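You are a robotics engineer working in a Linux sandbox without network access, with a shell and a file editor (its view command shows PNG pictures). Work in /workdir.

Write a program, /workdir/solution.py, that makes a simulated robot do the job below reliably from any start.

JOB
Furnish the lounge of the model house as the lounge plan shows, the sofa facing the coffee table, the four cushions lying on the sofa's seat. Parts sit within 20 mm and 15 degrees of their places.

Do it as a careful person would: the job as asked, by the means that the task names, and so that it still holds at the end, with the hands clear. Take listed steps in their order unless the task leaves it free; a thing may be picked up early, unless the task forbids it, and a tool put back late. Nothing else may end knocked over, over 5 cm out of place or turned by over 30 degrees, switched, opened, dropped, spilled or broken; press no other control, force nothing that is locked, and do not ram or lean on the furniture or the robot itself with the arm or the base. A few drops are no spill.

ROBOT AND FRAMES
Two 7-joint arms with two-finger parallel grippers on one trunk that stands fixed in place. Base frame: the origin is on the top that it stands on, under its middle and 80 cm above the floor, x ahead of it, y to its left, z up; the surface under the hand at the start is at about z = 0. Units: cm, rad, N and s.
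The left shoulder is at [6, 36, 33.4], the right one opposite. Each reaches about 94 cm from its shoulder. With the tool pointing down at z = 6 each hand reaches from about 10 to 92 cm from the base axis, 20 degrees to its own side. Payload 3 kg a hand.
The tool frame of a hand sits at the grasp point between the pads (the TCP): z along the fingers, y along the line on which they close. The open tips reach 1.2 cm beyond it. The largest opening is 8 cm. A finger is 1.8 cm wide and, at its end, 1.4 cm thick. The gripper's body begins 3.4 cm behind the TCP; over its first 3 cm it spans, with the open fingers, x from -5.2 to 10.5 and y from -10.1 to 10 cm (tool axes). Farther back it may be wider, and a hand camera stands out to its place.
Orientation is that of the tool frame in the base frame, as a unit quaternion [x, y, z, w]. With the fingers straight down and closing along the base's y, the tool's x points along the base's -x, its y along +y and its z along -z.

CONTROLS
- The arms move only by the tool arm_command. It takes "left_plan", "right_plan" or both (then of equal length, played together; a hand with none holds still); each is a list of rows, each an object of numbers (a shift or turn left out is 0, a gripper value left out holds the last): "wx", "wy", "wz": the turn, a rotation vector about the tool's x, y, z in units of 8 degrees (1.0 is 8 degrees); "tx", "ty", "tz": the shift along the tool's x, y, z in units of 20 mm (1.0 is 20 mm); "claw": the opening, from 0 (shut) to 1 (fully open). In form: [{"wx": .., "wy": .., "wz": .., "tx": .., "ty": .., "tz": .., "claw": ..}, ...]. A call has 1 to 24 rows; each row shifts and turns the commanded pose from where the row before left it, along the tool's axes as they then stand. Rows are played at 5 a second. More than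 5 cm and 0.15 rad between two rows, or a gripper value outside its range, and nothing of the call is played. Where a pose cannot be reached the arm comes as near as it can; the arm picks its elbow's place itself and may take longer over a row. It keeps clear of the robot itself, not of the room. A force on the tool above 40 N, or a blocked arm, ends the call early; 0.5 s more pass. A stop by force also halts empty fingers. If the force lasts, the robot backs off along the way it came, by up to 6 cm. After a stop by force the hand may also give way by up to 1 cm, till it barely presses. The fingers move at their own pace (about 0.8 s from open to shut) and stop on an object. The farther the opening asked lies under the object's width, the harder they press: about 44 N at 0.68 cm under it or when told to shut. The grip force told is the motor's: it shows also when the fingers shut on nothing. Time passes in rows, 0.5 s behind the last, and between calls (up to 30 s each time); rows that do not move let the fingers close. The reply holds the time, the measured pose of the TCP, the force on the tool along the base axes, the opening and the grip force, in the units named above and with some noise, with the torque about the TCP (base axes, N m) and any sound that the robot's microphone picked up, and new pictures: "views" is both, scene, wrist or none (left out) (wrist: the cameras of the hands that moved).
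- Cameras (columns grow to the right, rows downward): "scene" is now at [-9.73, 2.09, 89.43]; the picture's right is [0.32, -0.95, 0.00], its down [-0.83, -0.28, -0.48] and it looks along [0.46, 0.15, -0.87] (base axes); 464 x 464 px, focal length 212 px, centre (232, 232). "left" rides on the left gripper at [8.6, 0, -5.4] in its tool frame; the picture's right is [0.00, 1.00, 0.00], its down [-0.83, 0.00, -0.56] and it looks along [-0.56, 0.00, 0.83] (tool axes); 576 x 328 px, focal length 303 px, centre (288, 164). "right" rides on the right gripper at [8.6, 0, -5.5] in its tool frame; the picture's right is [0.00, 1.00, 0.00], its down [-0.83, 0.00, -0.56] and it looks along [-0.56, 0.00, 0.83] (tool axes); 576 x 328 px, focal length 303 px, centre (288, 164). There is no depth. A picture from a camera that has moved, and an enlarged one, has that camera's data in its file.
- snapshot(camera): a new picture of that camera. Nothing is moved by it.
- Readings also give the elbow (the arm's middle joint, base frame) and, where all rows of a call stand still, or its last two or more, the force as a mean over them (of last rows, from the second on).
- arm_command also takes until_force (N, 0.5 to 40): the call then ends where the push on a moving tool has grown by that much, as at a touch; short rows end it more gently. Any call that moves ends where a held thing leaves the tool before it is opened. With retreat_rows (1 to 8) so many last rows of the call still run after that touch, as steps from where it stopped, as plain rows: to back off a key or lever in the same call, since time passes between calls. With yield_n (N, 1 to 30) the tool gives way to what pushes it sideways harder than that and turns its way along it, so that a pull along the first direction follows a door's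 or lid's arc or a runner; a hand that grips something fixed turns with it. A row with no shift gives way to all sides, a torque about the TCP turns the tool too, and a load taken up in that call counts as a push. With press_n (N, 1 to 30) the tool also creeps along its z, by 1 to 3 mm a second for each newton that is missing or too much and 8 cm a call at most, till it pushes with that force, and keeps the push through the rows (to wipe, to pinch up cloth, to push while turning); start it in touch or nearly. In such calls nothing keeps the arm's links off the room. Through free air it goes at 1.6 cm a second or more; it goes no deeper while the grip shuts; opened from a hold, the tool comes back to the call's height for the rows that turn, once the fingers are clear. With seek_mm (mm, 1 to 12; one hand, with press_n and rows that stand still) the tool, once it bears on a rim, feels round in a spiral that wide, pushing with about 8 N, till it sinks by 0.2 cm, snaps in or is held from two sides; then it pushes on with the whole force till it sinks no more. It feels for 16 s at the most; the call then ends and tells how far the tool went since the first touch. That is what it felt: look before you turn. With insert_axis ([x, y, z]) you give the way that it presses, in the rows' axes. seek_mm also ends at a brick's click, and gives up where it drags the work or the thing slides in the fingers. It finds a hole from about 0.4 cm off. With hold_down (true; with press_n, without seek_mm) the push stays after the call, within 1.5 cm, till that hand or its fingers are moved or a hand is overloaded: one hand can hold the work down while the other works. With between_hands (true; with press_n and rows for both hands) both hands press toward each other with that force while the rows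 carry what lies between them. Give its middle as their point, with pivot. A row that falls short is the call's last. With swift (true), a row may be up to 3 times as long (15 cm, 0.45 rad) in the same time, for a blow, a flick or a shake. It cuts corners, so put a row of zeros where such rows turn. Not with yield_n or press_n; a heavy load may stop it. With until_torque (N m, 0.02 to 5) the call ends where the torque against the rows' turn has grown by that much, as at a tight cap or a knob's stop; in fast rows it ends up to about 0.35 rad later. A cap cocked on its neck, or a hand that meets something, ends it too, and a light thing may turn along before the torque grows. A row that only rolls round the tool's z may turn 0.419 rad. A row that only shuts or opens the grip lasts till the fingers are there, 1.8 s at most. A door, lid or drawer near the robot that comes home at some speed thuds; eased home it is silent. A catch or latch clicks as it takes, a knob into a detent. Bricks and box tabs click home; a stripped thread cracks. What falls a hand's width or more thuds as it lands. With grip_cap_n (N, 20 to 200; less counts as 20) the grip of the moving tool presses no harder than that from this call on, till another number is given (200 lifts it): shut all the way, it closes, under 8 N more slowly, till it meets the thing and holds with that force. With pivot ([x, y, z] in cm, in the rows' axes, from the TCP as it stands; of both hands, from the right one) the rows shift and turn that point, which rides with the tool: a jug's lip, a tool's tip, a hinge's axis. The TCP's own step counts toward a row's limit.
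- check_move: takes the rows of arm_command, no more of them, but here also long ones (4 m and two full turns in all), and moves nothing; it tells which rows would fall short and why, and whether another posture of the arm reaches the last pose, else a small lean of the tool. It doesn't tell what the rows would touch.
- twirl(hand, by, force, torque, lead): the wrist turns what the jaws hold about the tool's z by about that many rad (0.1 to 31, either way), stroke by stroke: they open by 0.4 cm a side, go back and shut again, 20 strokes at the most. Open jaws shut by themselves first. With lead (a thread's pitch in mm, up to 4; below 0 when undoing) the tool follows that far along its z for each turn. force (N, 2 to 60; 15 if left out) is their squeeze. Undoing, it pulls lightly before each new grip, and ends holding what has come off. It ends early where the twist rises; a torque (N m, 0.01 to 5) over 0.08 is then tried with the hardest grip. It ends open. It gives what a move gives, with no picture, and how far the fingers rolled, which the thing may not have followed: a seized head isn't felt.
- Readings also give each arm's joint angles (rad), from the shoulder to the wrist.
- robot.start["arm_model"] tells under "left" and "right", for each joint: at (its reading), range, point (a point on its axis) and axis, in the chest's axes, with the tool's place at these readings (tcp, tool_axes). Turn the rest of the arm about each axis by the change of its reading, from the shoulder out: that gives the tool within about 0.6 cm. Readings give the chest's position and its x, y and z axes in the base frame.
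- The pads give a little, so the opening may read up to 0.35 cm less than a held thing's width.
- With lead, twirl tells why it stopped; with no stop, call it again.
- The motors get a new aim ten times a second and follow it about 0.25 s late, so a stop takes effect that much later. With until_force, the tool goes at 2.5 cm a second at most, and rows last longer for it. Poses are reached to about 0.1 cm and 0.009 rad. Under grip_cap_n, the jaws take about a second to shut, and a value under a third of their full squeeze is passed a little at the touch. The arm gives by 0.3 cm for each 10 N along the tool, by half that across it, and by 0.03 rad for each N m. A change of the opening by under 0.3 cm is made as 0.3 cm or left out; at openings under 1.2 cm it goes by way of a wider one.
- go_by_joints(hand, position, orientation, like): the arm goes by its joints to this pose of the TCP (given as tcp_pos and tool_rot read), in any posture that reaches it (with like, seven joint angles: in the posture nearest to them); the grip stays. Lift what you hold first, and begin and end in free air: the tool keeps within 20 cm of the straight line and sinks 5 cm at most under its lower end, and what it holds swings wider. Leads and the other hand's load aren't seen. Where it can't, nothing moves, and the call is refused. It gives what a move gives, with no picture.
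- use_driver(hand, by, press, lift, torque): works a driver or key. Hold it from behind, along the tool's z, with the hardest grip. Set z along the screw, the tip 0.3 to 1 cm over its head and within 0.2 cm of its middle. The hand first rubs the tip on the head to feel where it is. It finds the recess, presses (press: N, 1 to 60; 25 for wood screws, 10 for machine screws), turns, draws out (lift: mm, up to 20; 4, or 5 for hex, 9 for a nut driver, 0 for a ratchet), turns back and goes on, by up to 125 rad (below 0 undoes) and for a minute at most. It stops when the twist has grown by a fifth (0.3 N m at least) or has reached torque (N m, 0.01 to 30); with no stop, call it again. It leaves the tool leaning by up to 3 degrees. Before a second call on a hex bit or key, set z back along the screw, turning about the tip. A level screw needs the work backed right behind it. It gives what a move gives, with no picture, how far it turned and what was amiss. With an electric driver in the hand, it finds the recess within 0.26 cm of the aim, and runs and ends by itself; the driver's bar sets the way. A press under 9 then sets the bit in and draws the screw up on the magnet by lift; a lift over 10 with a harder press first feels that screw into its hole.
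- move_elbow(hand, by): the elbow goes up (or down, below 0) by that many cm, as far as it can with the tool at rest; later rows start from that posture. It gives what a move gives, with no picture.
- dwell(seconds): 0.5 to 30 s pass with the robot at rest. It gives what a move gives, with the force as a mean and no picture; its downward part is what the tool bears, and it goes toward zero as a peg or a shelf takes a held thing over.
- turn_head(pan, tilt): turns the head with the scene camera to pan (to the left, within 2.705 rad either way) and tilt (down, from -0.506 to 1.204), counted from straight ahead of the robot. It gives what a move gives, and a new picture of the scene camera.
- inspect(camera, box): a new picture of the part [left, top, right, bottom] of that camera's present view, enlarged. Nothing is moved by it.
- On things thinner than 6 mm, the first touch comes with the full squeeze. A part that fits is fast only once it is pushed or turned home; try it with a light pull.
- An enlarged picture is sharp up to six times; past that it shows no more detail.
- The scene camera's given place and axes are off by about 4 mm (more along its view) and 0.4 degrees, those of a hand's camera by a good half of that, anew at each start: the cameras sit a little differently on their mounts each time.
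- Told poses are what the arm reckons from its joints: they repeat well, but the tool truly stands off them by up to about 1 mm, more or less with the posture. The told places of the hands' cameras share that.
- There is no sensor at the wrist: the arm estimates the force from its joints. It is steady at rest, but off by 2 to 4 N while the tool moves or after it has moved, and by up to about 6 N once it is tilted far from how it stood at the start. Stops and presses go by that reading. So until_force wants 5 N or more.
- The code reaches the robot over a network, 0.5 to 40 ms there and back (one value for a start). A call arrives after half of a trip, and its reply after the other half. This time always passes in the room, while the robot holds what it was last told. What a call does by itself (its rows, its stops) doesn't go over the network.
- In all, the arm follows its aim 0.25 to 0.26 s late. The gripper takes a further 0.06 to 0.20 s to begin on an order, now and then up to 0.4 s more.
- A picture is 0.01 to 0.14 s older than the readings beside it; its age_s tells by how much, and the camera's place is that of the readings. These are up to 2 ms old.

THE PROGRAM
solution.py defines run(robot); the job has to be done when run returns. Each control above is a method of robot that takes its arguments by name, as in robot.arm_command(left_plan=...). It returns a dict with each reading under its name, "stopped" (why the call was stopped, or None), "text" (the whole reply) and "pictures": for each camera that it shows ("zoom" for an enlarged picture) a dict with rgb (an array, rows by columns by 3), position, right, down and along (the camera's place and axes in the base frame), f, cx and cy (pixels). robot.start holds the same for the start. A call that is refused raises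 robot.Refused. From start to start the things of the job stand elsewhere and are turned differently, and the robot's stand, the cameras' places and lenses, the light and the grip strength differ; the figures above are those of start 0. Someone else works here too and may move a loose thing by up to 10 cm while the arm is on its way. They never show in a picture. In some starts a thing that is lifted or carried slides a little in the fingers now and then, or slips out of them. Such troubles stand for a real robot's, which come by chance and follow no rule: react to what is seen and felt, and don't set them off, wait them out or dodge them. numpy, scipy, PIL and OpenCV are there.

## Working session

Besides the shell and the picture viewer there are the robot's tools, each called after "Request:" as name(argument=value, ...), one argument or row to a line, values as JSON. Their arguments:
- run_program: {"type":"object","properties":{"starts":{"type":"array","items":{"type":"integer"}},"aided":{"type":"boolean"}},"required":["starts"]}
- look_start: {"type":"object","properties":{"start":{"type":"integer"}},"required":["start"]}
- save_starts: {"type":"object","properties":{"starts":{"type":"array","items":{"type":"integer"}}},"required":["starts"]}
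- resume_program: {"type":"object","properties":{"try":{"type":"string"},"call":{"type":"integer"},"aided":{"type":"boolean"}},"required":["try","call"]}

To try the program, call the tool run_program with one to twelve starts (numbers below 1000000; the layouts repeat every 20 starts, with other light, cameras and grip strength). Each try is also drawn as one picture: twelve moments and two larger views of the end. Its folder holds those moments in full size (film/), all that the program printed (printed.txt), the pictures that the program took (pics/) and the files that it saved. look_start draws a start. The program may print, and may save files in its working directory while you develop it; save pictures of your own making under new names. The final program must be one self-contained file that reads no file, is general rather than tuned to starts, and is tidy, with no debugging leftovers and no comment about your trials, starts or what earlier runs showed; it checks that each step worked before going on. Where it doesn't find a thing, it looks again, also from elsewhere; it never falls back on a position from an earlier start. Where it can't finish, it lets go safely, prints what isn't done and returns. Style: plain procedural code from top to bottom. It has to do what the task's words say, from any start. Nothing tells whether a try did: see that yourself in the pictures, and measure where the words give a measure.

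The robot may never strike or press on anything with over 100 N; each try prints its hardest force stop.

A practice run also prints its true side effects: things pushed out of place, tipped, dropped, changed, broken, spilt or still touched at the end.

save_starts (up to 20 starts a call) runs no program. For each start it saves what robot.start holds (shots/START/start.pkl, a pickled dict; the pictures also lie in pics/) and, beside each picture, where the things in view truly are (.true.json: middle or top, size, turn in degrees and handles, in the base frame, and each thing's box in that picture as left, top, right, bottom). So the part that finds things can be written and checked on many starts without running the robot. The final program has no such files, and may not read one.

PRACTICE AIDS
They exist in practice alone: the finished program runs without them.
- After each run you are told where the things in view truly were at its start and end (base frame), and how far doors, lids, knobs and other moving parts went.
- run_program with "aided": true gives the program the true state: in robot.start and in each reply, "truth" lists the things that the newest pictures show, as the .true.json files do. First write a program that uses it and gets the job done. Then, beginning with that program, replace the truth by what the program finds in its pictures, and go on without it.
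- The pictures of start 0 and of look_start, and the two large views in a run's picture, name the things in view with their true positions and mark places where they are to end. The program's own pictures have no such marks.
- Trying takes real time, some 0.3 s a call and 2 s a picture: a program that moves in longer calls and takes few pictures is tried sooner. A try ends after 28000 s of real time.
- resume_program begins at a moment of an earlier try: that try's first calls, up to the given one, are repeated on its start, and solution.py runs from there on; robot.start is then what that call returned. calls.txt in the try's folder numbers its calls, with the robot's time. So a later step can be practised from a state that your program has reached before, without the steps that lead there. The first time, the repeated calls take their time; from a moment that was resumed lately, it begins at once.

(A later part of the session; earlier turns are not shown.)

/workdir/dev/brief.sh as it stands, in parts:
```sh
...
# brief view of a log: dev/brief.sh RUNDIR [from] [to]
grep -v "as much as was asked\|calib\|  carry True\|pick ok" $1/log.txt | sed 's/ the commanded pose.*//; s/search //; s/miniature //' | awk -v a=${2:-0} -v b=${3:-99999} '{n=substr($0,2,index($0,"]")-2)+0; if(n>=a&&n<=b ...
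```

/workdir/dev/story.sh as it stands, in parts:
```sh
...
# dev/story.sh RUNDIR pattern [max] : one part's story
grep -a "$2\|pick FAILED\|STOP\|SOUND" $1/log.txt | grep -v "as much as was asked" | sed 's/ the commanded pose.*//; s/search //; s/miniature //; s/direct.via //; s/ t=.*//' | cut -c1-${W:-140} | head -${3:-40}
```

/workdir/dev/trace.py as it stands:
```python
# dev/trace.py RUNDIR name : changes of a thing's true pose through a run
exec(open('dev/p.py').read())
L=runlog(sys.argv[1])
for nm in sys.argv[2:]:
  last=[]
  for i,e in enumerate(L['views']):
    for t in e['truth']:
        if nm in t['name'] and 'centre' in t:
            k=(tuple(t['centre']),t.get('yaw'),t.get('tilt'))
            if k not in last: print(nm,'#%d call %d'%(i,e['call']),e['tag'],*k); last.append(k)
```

View /workdir/v/a.png

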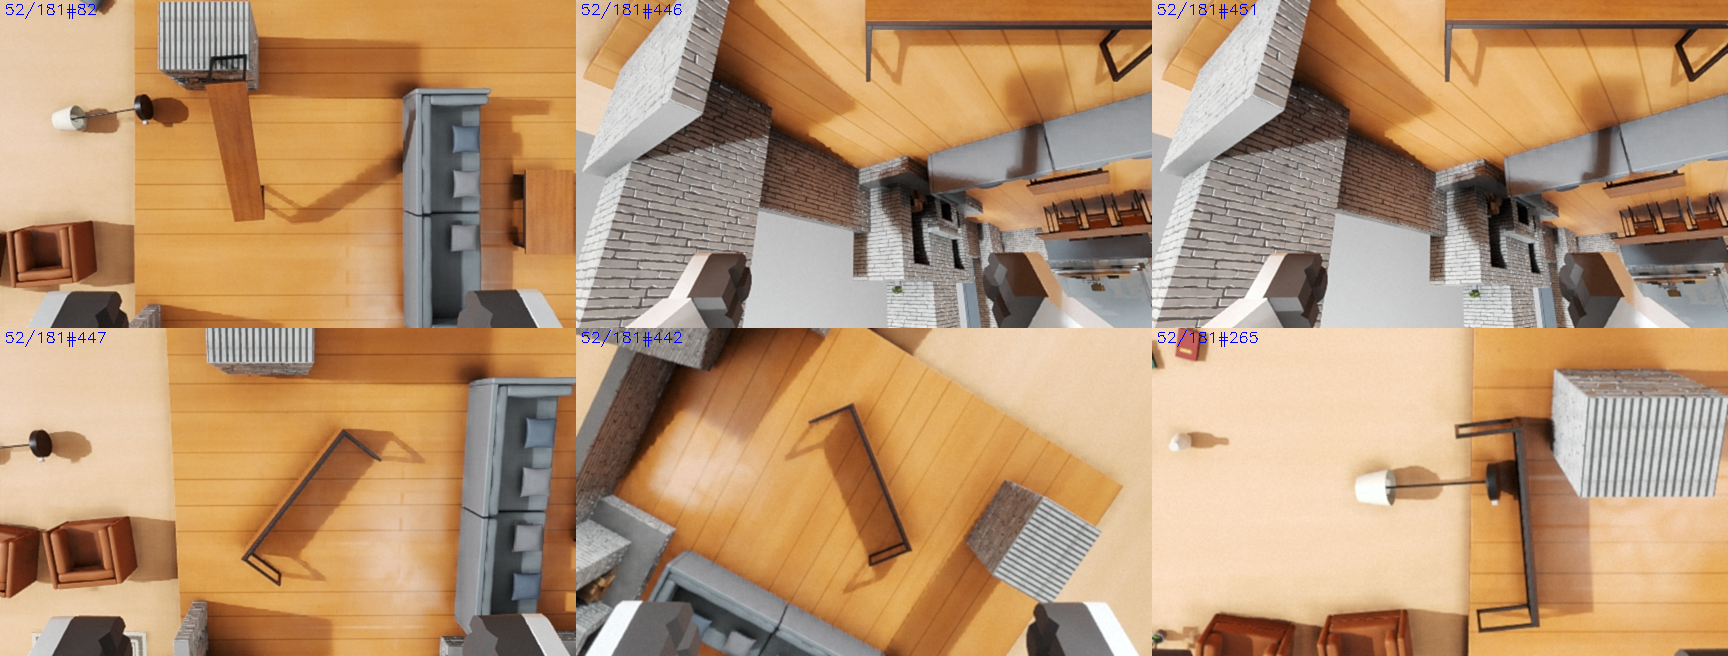

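```bash
cd /workdir && for s in 194 191; do echo == $s; python3 dev/trace.py runs/052_start$s palm; grep -a "plan.* palm\|MOVED palm\|INJECTED\|plan ASIDE\|above 40\|blocked" runs/052_start$s/log.txt | sed 's/the commanded pose.*//; s/direct.via//' | cut -c1-150 | head -34; done
```

```text
== 194
palm #6 call 20 scan  (38.4, -29.3, 1.1) -14.0 0
palm #126 call 671 scan  (42.1, -15.9, 1.0) -17.0 175
palm #131 call 700 glance palm (39.8, -19.9, 0.7) -89.0 73
palm #589 call 2480 glance palm (41.4, -21.8, 0.7) -167.0 73
palm #600 call 2541 glance palm (38.2, -18.1, 1.1) 51.0 0
palm #606 call 2581 scan  (42.9, 2.5, 1.8) -150.0 79
[124]   INJECTED DROP lamp at [54.2, 9.2, 10.6] w 0.0
[260]   INJECTED DROP coffee table at [41.2, -7.6, 7.3] w 0.0
[383]   INJECTED DROP front grey cushion at [33.9, -12.1, 6.7] w 0.0
[599]   INJECTED DROP console at [46.2, -2.9, 7.2] w 0.0
[649]  plan palm  [1.6, 4.6, 24.6] left pick [38.5, -29.3, 1.4] yaw -30 lean 0 drop [47.8, 10.0, 6.2] yaw -105 lean 0
[662]   INJECTED DROP palm at [42.0, -14.5, 5.0] w 0.0
[667] MOVED palm False t=1306 clock 1161
[678]  plan palm  [6.1, 11.8, 15.0] left pick [42.1, -16.0, 1.7] yaw -165 lean 45 drop [39.3, -20.4, 1.5] yaw -90 lean 17
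[700] MOVED palm False t=1381 clock 1227
[714]  plan palm  [23.6, 10.4, 15.0] NONE
[1131]  plan ASIDE lamp  [0.5, 3.5, 23.8] left pick [54.2, 9.3, 8.4] yaw -82 lean 0 drop [43.0, 9.9, 8.4] yaw -90 lean 0
[1170]  plan ASIDE sofa  [223.3, 327.7] NONE
[1181]  plan ASIDE coffee table  [119.7, 122.7, 24.8] left ASKEW pick [43.9, 24.3, 3.2] yaw -89 lean 0 drop [33.0, 8.9, 3.2] yaw -44 lean 0
[1221]  plan ASIDE sofa  [102.5, 207.0] NONE
[1242]  plan ASIDE lamp  [0.0, 3.1, 23.0] left pick [42.7, 10.2, 8.4] yaw -26 lean 0 drop [43.0, 9.9, 8.4] yaw -30 lean 0
[1272]  plan ASIDE lamp  [0.1, 3.1, 23.1] left pick [43.1, 10.0, 8.4] yaw -36 lean 0 drop [43.0, 9.9, 8.4] yaw -30 lean 0
[1302]  plan ASIDE lamp  [0.0, 3.1, 23.0] left pick [43.0, 10.0, 8.4] yaw -17 lean 0 drop [43.0, 9.9, 8.4] yaw -15 lean 0
[1453]  plan ASIDE lamp  [0.6, 3.7, 23.2] left pick [54.4, 9.2, 8.4] yaw -86 lean 0 drop [43.0, 9.9, 8.4] yaw -90 lean 0
[1497]  plan ASIDE sofa  [102.5, 207.0] NONE
[1511]  plan ASIDE back blue cushion  [15.0, 12.9, 52.6] right pick [49.5, 18.3, 4.5] yaw -10 lean 0 drop [42.7, -3.3, 2.4] yaw 35 lean 0
[1556]  plan ASIDE sofa  [3.1, 7.4] right pick [40.1, 18.4, 3.1] yaw 169 lean 0 drop [43.2, 23.8, 3.1] yaw 135 lean 0
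[1616]  plan ASIDE lamp  [0.0, 3.1, 23.0] right pick [43.2, 10.0, 8.4] yaw 58 lean 0 drop [43.0, 10.9, 8.4] yaw 60 lean 0
[1647]  plan ASIDE lamp  [0.0, 3.0, 23.0] right pick [43.0, 10.8, 8.4] yaw 62 lean 0 drop [43.0, 10.9, 8.4] yaw 60 lean 0
[1677]  plan ASIDE lamp  [0.0, 3.1, 23.0] right pick [43.1, 10.8, 8.4] yaw 54 lean 0 drop [38.0, 15.9, 8.4] yaw 60 lean 0
[1721]  plan ASIDE coffee table  [3.7, 8.6, 396.3] left pick [33.9, 8.9, 3.2] yaw -121 lean 12 drop [39.3, 8.2, 3.2] yaw -135 lean 12
[2174]  plan ASIDE lamp  [0.9, 4.0, 23.8] right pick [54.4, 9.2, 8.4] yaw 91 lean 1 drop [52.1, 6.0, 8.4] yaw 90 lean 0
[2216]  plan ASIDE console  [0.0, 3.0] right pick [43.2, -2.1, 4.8] yaw 44 lean 0 drop [43.1, -2.1, 4.8] yaw 45 lean 0
[2247]  plan ASIDE console  [0.0, 3.0] right pick [43.1, -2.2, 4.8] yaw 45 lean 0 drop [43.1, -2.1, 4.8] yaw 45 lean 0
[2278]  plan ASIDE console  [0.0, 3.0] right pick [43.2, -2.1, 4.8] yaw 45 lean 0 drop [43.1, -2.1, 4.8] yaw 45 lean 0
[2459]  plan palm  [32.4, 10.7, 15.1] left pick [39.8, -20.2, 1.3] yaw -108 lean 3 drop [40.9, -21.7, 1.3] yaw 162 lean 3
[2480] MOVED palm False t=4200 clock 4001
[2498]  plan palm  [6.3, 11.7, 14.7] left pick [41.2, -21.8, 1.5] yaw -6 lean 27 drop [34.6, -18.6, 1.6] yaw -135 lean 48
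[2502] MOVED palm False t=4249 clock 4049
[2520]  plan palm  [6.2, 10.1, 14.7] left pick [41.2, -21.8, 1.5] yaw -5 lean 27 drop [37.6, -18.6, 1.6] yaw -135 lean 48
== 191
palm #2 call 8 calib  (25.8, 9.4, 1.1) -21.0 0
palm #415 call 1448 scan  (36.1, 15.3, 1.1) -89.0 0
palm #430 call 1526 glance palm (33.3, 7.0, 0.6) -165.0 74
palm #483 call 1740 glance palm (34.2, 5.7, 0.6) -78.0 74
palm #489 call 1782 glance palm (34.3, -1.3, 1.1) 56.0 0
palm #523 call 1892 scan  (39.0, 3.0, 1.0) -113.0 175
palm #565 call 2023 glance palm (34.9, -2.0, 1.0) 157.0 175
palm #571 call 2054 glance palm (30.9, -3.9, 1.0) 156.0 175
palm #605 call 2158 glance palm (33.6, 8.4, 0.7) 55.0 73
palm #616 call 2207 glance palm (33.2, 4.3, 0.7) -124.0 73
[ 85]   INJECTED DROP lamp at [32.1, -8.5, 9.6] w 0.0
[209]   INJECTED DROP coffee table at [41.9, 3.1, 8.8] w 0.0
[519]   INJECTED DROP front grey cushion at [43.3, 22.4, 7.8] w 0.0
[1132]   INJECTED DROP console at [42.6, 33.8, 7.4] w 0.03
[1427]  plan palm  [3.8, 4.9, 24.9] left pick [25.7, 9.4, 1.4] yaw -37 lean 0 drop [42.4, 39.5, 6.2] yaw -106 lean 0
[1439]   INJECTED DROP palm at [37.4, 18.9, 7.2] w 0.0
[1444] MOVED palm False t=2567 clock 2195
[1458]  plan palm  [8.9, 11.3, 25.7] left pick [36.0, 15.3, 1.3] yaw 39 lean 0 drop [42.4, 39.5, 6.2] yaw 38 lean 0
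[1468] MOVED palm False t=2598 clock 2235
[1482]  plan palm  [17.6, 17.2, 25.6] right pick [36.0, 15.3, 1.4] yaw -141 lean 0 drop [34.9, -2.0, 1.4] yaw 173 lean 0
[1494] MOVED palm False t=2636 clock 2284
[1506]  plan palm  [124.9, 127.1, 24.8] right ASKEW pick [36.0, 15.3, 1.4] yaw 180 lean 0 drop [33.9, 7.0, 1.4] yaw 133 lean 0
[1526] MOVED palm False t=2682 clock 2341
[1681]  plan palm  [10.7, 11.7, 15.8] left pick [33.0, 7.2, 1.5] yaw -62 lean 27 drop [34.4, -1.6, 1.6] yaw -135 lean 48
[1684] MOVED palm False t=2896 clock 2580
[1695]  plan palm  [10.7, 11.5, 15.7] left pick [33.0, 7.2, 1.5] yaw -66 lean 27 drop [34.4, -1.6, 1.6] yaw -135 lean 48
[1705] MOVED palm False t=2942 clock 2623
[1719]  plan palm  [16.4, 13.1, 14.3] right pick [33.1, 7.2, 1.3] yaw 117 lean 3 drop [33.8, 5.4, 1.3] yaw -153 lean 3
[1740] MOVED palm False t=3016 clock 2701
[1760]  plan palm  [7.4, 10.5, 14.3] left pick [34.0, 5.6, 1.5] yaw 22 lean 27 drop [34.4, -1.6, 1.6] yaw -135 lean 48
[1782] MOVED palm False t=3101 clock 2798
[1869]  plan palm  [2.0, 4.9, 24.6] left pick [34.2, -1.3, 1.4] yaw -140 lean 0 drop [42.4, 39.4, 6.2] yaw 74 lean 0
[1883]   INJECTED DROP palm at [39.6, 10.9, 7.1] w 0.0
[1888] MOVED palm False t=3238 clock 2945
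[1987]  plan palm  [137.3, 11.4, 14.6] left pick [38.9, 3.0, 1.4] yaw -174 lean 6 drop [35.0, -2.1, 1.4] yaw -39 lean 6
[1991] MOVED palm False t=3368 clock 3061
[2003]  plan palm  [137.7, 11.2, 14.4] left pick [38.8, 3.0, 1.4] yaw 5 lean 6 drop [35.0, -1.9, 1.4] yaw -85 lean 6
[2023] MOVED palm False t=3446 clock 3126
[2034]  plan palm  [13.7, 9.3, 13.5] left pick [34.7, -1.9, 1.3] yaw -113 lean 6 drop [31.0, -3.9, 1.3] yaw -113 lean 6
[2054] MOVED palm False t=3521 clock 3184
[2138]  plan palm  [6.3, 10.1, 14.3] left pick [30.8, -3.9, 1.6] yaw -173 lean 22 drop [34.2, 8.3, 1.5] yaw -135 lean 41
[2158] MOVED palm False t=3688 clock 3333
[2170]  plan palm  [151.5, 9.1, 13.7] left pick [33.7, 8.5, 1.3] yaw -140 lean 3 drop [36.2, -1.1, 1.3] yaw 175 lean 3
[2174] MOVED palm False t=3734 clock 3369
```

```bash
cd /workdir && wc -l src/*.py && cat dev/build.sh && cat src/g_work.py
```

```text
   94 src/a_base.py
  199 src/b_models.py
  170 src/c_see.py
   69 src/d_map.py
  175 src/e_move.py
  194 src/f_look.py
  356 src/g_work.py
 1257 total
#!/bin/bash
cd /workdir; cat src/*.py > solution.py
[ -n "$1" ] && cat dev/debug.py >> solution.py
python3 -m py_compile solution.py && wc -l solution.py


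# ---------------------------------------------------------------- planning one move

def aim(part):
    """The pose to set a part down at: by its spot on the plan, following its base as far as the plan allows."""
    spot, wanted = state.house @ pose(part.spot), state.house @ pose(part.spot + (0, part.nudge, 0))
    if part.base is not None:
        base = state.parts[part.base]
        turn = wrap(yaw_of(base.pose) - yaw_of(state.house), 360 / base.kind.symmetry)
        offset = part.spot + (0, part.nudge, 0) - (*base.spot[:2], 0)
        wanted = pose((*base.pose[:2, 3], 0), yaw_of(state.house) + turn) @ pose(offset)
    return pose((spot - wanted)[:3, 3] * (1 - 1.3 / max(1.3, distance(wanted, spot)))) @ wanted


def in_place(part, slack=0.0):
    """Whether a part stands well within the job's limits; a slack of up to 1 comes nearer to them."""
    if part.pose is None or not supported(part):
        return False
    turn = wrap(yaw_of(part.pose) - yaw_of(state.house), 360 / part.kind.symmetry)
    return (distance(part.pose, state.house @ pose(part.spot)) < 1.55 + 0.25 * slack
            and distance(part.pose, aim(part)) < 0.7 + 1.6 * slack ** 2 and lean_of(part.pose) < 10
            and abs(turn) < min(7.5 + 4.5 * slack, 40 * (1 + slack) / part.kind.radius))


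def supported(part):
    """Whether what a part is to stand on or against is in its place."""
    return part.base is None or in_place(state.parts[part.base], 1)


def leg_holds():
    """Tool poses in the console's frame that pinch one of its legs, slanting in under its top or over its feet."""
    turn, end, side, flip, slant = grid((0, 180), (-6.1, 6.1), [1.1], (90, 270), (42, 54, 126, 138)).T
    legs = pose(np.column_stack([end, side, np.where(slant < 90, 1.85, 0.3)]), roll=-slant)
    return pose(yaw=turn) @ legs @ pose((0, 0, 0.6), flip) @ DOWN


def grasps(part, source, askew):
    """Tool poses that can take a part lying at a pose, their costs and the width that they span.

    They are square to the part or askew: a small part from any side, a table from end to end, a fallen lamp by its
    stem. A fallen console is taken by a leg."""
    kind, lying, span = part.kind, fallen(source), part.kind.span if askew else part.kind.width
    outline = place(source, fill(kind.solids, 9))
    turns = ROUND if (askew or lying) and kind.radius < 2 else np.add(kind.turns, 90 * askew)
    offsets, grips = [0] if askew else kind.offsets, [kind.grip]
    if askew and lying and kind is LAMP:
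        grips, span = (1.8, 3.2, 4.6), LEG_SPAN
    elif askew and kind.radius < 2:
        source = pose((*outline.mean(0)[:2], outline[:, 2].min()))
    pitches = np.arange(-kind.pitch, kind.pitch + 1, 12) + 180 * (lean_of(source) > 120)
    turn, pitch, offset, grip = grid(turns, pitches, offsets, grips).T
    poses = source @ pose(np.outer(grip, (0, 0, 1)), turn) @ pose(np.outer(offset, (1, 0, 0)), pitch=pitch) @ DOWN
    if lying and kind is CONSOLE:
        poses, offset, span = source @ leg_holds(), 0, LEG_SPAN
    tips = place(poses, corners((-0.9, 0.9, -2, 2, 1.2, 1.2)))[..., 2].min(1)
    ground = np.maximum(outline[:, 2].min(), lying * np.minimum(state.fixed[cells(poses[:, :3, 3])], FLOOR))
    poses = raised(poses, np.maximum(0, ground + 0.03 - tips))
    cost = (180 - lean_of(poses)) / 15 + abs(offset) / kind.radius * 3 + 5 * abs(poses[:, 2, 1])
    for failed in part.failed:
        alike = distance(poses, failed) < 0.8
        cost += alike * (4 * (angle_between(poses, failed) < 20) + 2 * (abs(poses[:, :3, 1] @ failed[:3, 1]) > 0.9))
    cost += 100 * ((abs(poses[:, 2, 1]) > 0.2) | (lean_of(poses) < 125))
    return poses, cost, span


def crowding(maps, poses, points):
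    """A cost that grows as a body comes near the things on the map, and is 100 or more where it runs into them."""
    points = place(poses, points)
    index = cells(points)
    overlaps = np.array([np.maximum(heights[index] - points[..., 2], 0).max(-1) for heights in maps])
    return (10, 3, 1.2, 0.5) @ np.minimum(overlaps[:4], 1.5) + 0.12 * overlaps[4] + 100 * (overlaps[0] > 1.2)


def plan_moves(part, source, targets, extra=0.0, askew=False):
    """The ways to take a part from a pose to any of the targets, each with its cost."""
    picks, costs, span = grasps(part, source, askew)
    without, whole = [[widened(heights, margin) for margin in (0, 0.2, 0.5, 0.9, 1.4)]
                      for heights in (height_map(part), height_map())]
    taking, releasing = [fill(finger_solids(span + gap), 0.4) for gap in (PICK_GAP, RELEASE_GAP)]
    costs = costs + crowding(without, picks, taking) + 2 * crowding(whole, picks, HAND_UNDERSIDE)
    kept = np.argsort(costs)[:120]
    picks, costs = picks[kept], costs[kept]
    drops = targets[:, None] @ np.linalg.inv(source) @ picks
    costs = costs + [crowding(without, each, releasing) + 2 * crowding(without, each, HAND_UNDERSIDE) for each in drops]
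    occupied = (shortfall(without[0], targets, fill(part.kind.solids[:1], 0.5)) > 0.5) & ~fallen(targets)
    costs += (extra + 100 * occupied)[:, None]
    moves = []
    for hand in SIDE:
        total = costs + (180 - lean_of(drops)) / 15 + abs(twist(hand, picks)[0] - twist(hand, drops)[0]) / 250
        total += sum(np.maximum(strain(hand, poses), strain(hand, raised(poses, 6))) for poses in (picks, drops))
        total += 0.5 * (distance(tool(hand), parking(hand)) < 3)
        for index, best in enumerate(total.argmin(0)):
            moves.append(SimpleNamespace(cost=total[best, index], hand=hand, span=span,
                                         grasp=picks[index], release=drops[best, index]))
    return moves


def handover_poses(part):
    """Upright poses at a few free, level spots that both arms reach, from where a part can be taken anew."""
    spots = place(state.house, grid(np.arange(-28, 8, 1.0), np.arange(-62, -4, 1.0), [0]))
    spots[:, 2] = state.fixed[cells(spots)]
    heights = height_map(part)
    on_floor, on_bench, in_the_open = [cv2.distanceTransform(np.uint8(free), cv2.DIST_L2, 5)[cells(spots)] * CELL
                                       for free in (abs(heights - FLOOR) < 0.1, heights < 0.1, heights < 6.5)]
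    room = np.maximum(on_floor, on_bench) - part.kind.radius
    cost = sum(strain(hand, pose(spots + (0, 0, 8)) @ DOWN) for hand in SIDE) + 3 * ramp(room, 6, 0)
    cost += 1000 * (room < 0.5) + 2 * ramp(in_the_open, 13, 7) + np.linalg.norm(spots - part.last_seen, axis=1) / 40
    chosen = []
    for _ in range(3):
        chosen.append(spots[np.argmin(cost)])
        cost += 2 * (np.linalg.norm(spots - chosen[-1], axis=1) < 6)
    turns = np.arange(0, 360 if fallen(part.pose) else 360 / part.kind.symmetry, 45)
    return np.vstack([pose(spot, turns) for spot in chosen])


def choose_move(part, limit, aside=False):
    """The cheapest move under a limit that the robot can make, or None.

    It goes straight to the part's place, a little farther off its neighbour if a finger needs that, or else to a spot
    where the other hand or another grasp can take the part. A part that has fallen over is first stood up at such
    a spot, from upside down by way of its side. A part that is hemmed in may be taken there askew."""
    kind, stops = part.kind, handover_poses(part)
    if aside or fallen(part.pose):
        goals, extra = stops @ rest_of(kind, part.pose).then, 0.0
        stops = stops @ pose(rest_of(kind, part.pose).pose[:3, 3] - part.pose[:3, 3]) @ part.pose
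    else:
        shift, turn = grid(np.unique([0, 0.2 * np.sign(part.nudge)]), np.arange(0, 360, 360 / kind.symmetry)).T
        goals, extra = aim(part) @ pose(np.outer(shift, (0, 1, 0)), turn), 25 * abs(shift)
    onward = np.array([3 + min(move.cost for move in plan_moves(part, stop, goals, extra)) for stop in stops])
    moves = plan_moves(part, part.pose, goals, extra) + plan_moves(part, part.pose, stops, onward)
    if kind.span:
        risk = 5 if kind is CUSHION or fallen(part.pose) else 20
        moves += plan_moves(part, part.pose, stops, onward + risk, askew=True)
    for move in sorted(moves, key=lambda move: move.cost)[:30]:
        if move.cost < limit:
            make_way(move.hand)
            there = route(move.hand, tool(move.hand), hover(part, move.grasp))
            on = route(move.hand, move.grasp, move.release, part, np.linalg.inv(part.pose) @ move.grasp)
            if reachable(move.hand, [*thinned(there, 10), move.grasp, *thinned(on, 11), move.release]):
                return move
    return None


# ---------------------------------------------------------------- making one move

def hover(part, grasp):
    return raised(grasp, 5 + 0.7 * part.kind.radius)


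def holding(hand, part):
    """Whether no loss was felt and the opening fits the part; a leg or a stem is too thin to tell from nothing."""
    lost = "left the tool" in (state.readings["stopped"] or "")
    return not lost and min(part.kind.width, part.span) - 0.65 < opening(hand) < part.span + 0.55


def pick(part, hand, grasp):
    """Takes hold of a part after a last look at it. Returns the tool's pose in the part's frame, or None.

    A part that this look misses has to be found again. If it is then still in the same place, it was only hidden."""
    hold = np.linalg.inv(part.pose) @ grasp
    if not glide(hand, hover(part, grasp)):
        part.failed.append(grasp)
        return None
    seen = glance(hand, part, part.pose)
    if seen is not None:
        note(part, seen)
    elif all(distance(part.pose, earlier) > 0.5 for earlier in part.missed):
        print(f"The {part.name} isn't seen where it was.")
        part.missed.append(part.pose)
        return None
    grasp = part.pose @ hold
    set_jaws(hand, part.span + PICK_GAP)
    if move_over(hand, grasp) and lower(hand, grasp) < part.kind.spare:
        hold = np.linalg.inv(part.pose) @ tool(hand)
        set_jaws(hand, 0, part.kind.force)
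        if holding(hand, part):
            return hold
    print(f"The fingers didn't get hold of the {part.name}.")
    part.failed.append(grasp)
    withdraw(hand, part)
    return None


def withdraw(hand, part):
    """Opens the fingers a little and rises straight out of the way; from a leg it first backs out under the top."""
    if opening(hand) < part.span + PICK_GAP - 0.2:
        set_jaws(hand, max(opening(hand), part.span - 0.1) + RELEASE_GAP)
    if part.span == LEG_SPAN:
        follow(hand, [tool(hand) @ pose((0, 0, -2.5))], 0.7)
    end = hover(part, tool(hand))
    rise(hand, 2.5, 0.7)
    follow(hand, [end], 2)
    sweep = fill(finger_solids(8) + finger_solids(5), 0.7)
    rise(hand, max(0, shortfall(widened(height_map(), 1), tool(hand), sweep) + 1))
    set_jaws(hand, 8)


def carry(part, hand, hold, target):
    """Carries a held part to above a target pose; True if it arrives in the fingers."""
    path = route(hand, tool(hand), target @ hold, part, hold)
    return rise(hand, 1.2, 0.5) and follow(hand, path, 2.0) and holding(hand, part)


def put_down(hand, part, hold):
    """Sets a part that can't be carried on down at the nearest free spot, or else where it is."""
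    options = handover_poses(part) @ rest_of(part.kind, tool(hand) @ np.linalg.inv(hold)).pose
    carry(part, hand, hold, options[np.argmin(angle_between(options @ hold, tool(hand)))])
    if holding(hand, part):
        lower(hand, raised(tool(hand), hold[2, 3] - tool(hand)[2, 3] - 0.3))


def make_move(part, move):
    """One try at moving a part. Afterwards its pose is known again, or None if it has to be looked for."""
    hand, part.span = move.hand, move.span
    target = move.release @ np.linalg.inv(move.grasp) @ part.pose
    hold = pick(part, hand, move.grasp)
    if hold is None:
        return
    release = raised(target @ hold, 0.12 if part.kind is CUSHION else -0.3)
    arrived = carry(part, hand, hold, target) and move_over(hand, release, 1.0) and lower(hand, release) < 1.3
    if not holding(hand, part):
        print(f"The {part.name} slipped out of the fingers.")
    elif not arrived:
        part.failed.append(move.grasp)
        put_down(hand, part, hold)
    resting = tool(hand) @ np.linalg.inv(hold)
    part.pose, part.last_seen = None, place(resting, [part.kind.key])[0]
    part.last_seen[2] = min(part.last_seen[2], 5)
    withdraw(hand, part)
    if distance(resting, target) < 1.5:
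        seen = glance(hand, part, raised(resting, target[2, 3] - resting[2, 3]))
        if seen is not None:
            note(part, seen)


# ---------------------------------------------------------------- the job

def check_house():
    """Follows the house if it has been shifted, for it stands loose on the bench."""
    views = scan(place(state.house, [(-11, -24, FLOOR)])[0])
    if views:
        seeds = pose(grid(*[np.arange(-6, 6.1, 0.4)] * 2, [0])) @ state.house
        found, score = refine(house_model(), seeds, views, 0.4, (0.3, 0.7, 0, 0, 0), (-11, -24, 0))
        if score > 0.6 and distance(found, state.house) > 0.5:
            fix_house(found)


def check_lounge():
    """Measures every part in the lounge anew."""
    views = scan(place(state.house, [(0, -10, 3)])[0], 1.4, 90)
    for part in state.parts.values():
        if part.pose is not None and distance(part.pose, state.house @ pose(part.spot)) < 5:
            fits = sightings(part, views, part.last_seen, 1.5)
            if fits:
                note(part, fits[0][0])
            if not in_place(part) or not fits:
                locate(part)


def set_aside(part):
    """Takes a part to a free spot; True if it has left where it was."""
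    origin = part.pose if locate(part) else None
    for _ in range(3):
        move = None if part.pose is None else choose_move(part, 90, aside=True)
        if move is None:
            break
        make_move(part, move)
        if locate(part) and distance(part.pose, origin) > 3:
            return True
    return False


def riders(piece):
    """The smaller parts that stand on a piece."""
    return [other for other in state.parts.values() if other.pose is not None
            and other.kind.radius < piece.kind.radius and other.pose[2, 3] > piece.pose[2, 3] + 1
            and inside(other.pose[None, :3, 3], piece.pose, piece.kind.solids, 0.6)[0]]


def make_room(part):
    """Sets aside the largest pieces that hem a part in or hide it, each after its riders, till the part can follow.

    The lamp is so tall that it can be in the hand's way from farther off."""
    near = [other for other in state.parts.values()
            if other is not part and other.kind is not SOFA and other.pose is not None
            and inside(part.last_seen[None], other.pose, other.kind.solids, 11 if other.kind is LAMP else 5)[0]]
    near.sort(key=lambda other: -np.ptp(fill(other.kind.solids, 9), axis=0).sum())
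    for sequence in [(*riders(piece), piece, part) for piece in near[:2]]:
        if all(set_aside(each) for each in sequence):
            return


def furnish():
    """Moves the parts in the plan's order, then checks them all, and goes round again for what is amiss.

    A part that is hemmed in waits for a later round, when its neighbours may be gone; at last room is made for it."""
    for limit, slack in ((10, 0), (20, 0.3), (40, 0.5), (90, 0.6), (90, 0.8), (90, 1)):
        for part in state.parts.values():
            for _ in range(4):
                if in_place(part, slack) or not supported(part) or not locate(part) or in_place(part, slack):
                    break
                move = choose_move(part, max(limit, 40) if state.fixed[cells(part.last_seen)] else limit)
                if move is None:
                    break
                make_move(part, move)
            if 0.5 <= slack < 1 and part.last_seen is not None and supported(part) and not in_place(part, 1):
                make_room(part)
        check_house()
        check_lounge()
        if all(in_place(part, slack) for part in state.parts.values()):
            return


def let_go():
    """Sets down whatever a hand still holds, opens it and lifts it clear."""
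    for hand in SIDE:
        if opening(hand) < 7.5:
            if state.readings[hand + "_grasp_force"] > 5:
                lower(hand, raised(tool(hand), 1.3 - tool(hand)[2, 3]))
                set_jaws(hand, opening(hand) + RELEASE_GAP)
            rise(hand, 10, 1)


def get_ready():
    """Lifts both hands out of the way, opens them and checks their cameras."""
    for hand in SIDE:
        rise(hand, 47 - tool(hand)[2, 3])
    for hand in SIDE:
        follow(hand, [parking(hand, 47)])
        set_jaws(hand, 8)
        calibrate(hand)


def run(robot):
    state.robot, state.readings, state.random = robot, robot.start, np.random.default_rng(0)
    state.cameras, state.clutter, state.parts = {}, np.zeros((0, 3)), {}
    for name, kind, spot, base, nudge in PLAN:
        state.parts[name] = SimpleNamespace(name=name, kind=kind, spot=np.array(spot), base=base, nudge=nudge,
                                            pose=None, last_seen=None, span=None, failed=[], missed=[], mistaken=[])
    try:
        get_ready()
        house = find_house()
        if house is None:
            print("Not done: the model house wasn't found, so nothing was moved.")
            return
        fix_house(house)
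        survey(0)
        furnish()
        for hand in SIDE:
            park(hand)
    except robot.Refused as refusal:
        print("The robot refused a command:", refusal)
        let_go()
    left = [part.name for part in state.parts.values() if not in_place(part, 1)]
    print("Not done: " + ", ".join(left) if left else "The lounge is furnished as the plan shows.")
```

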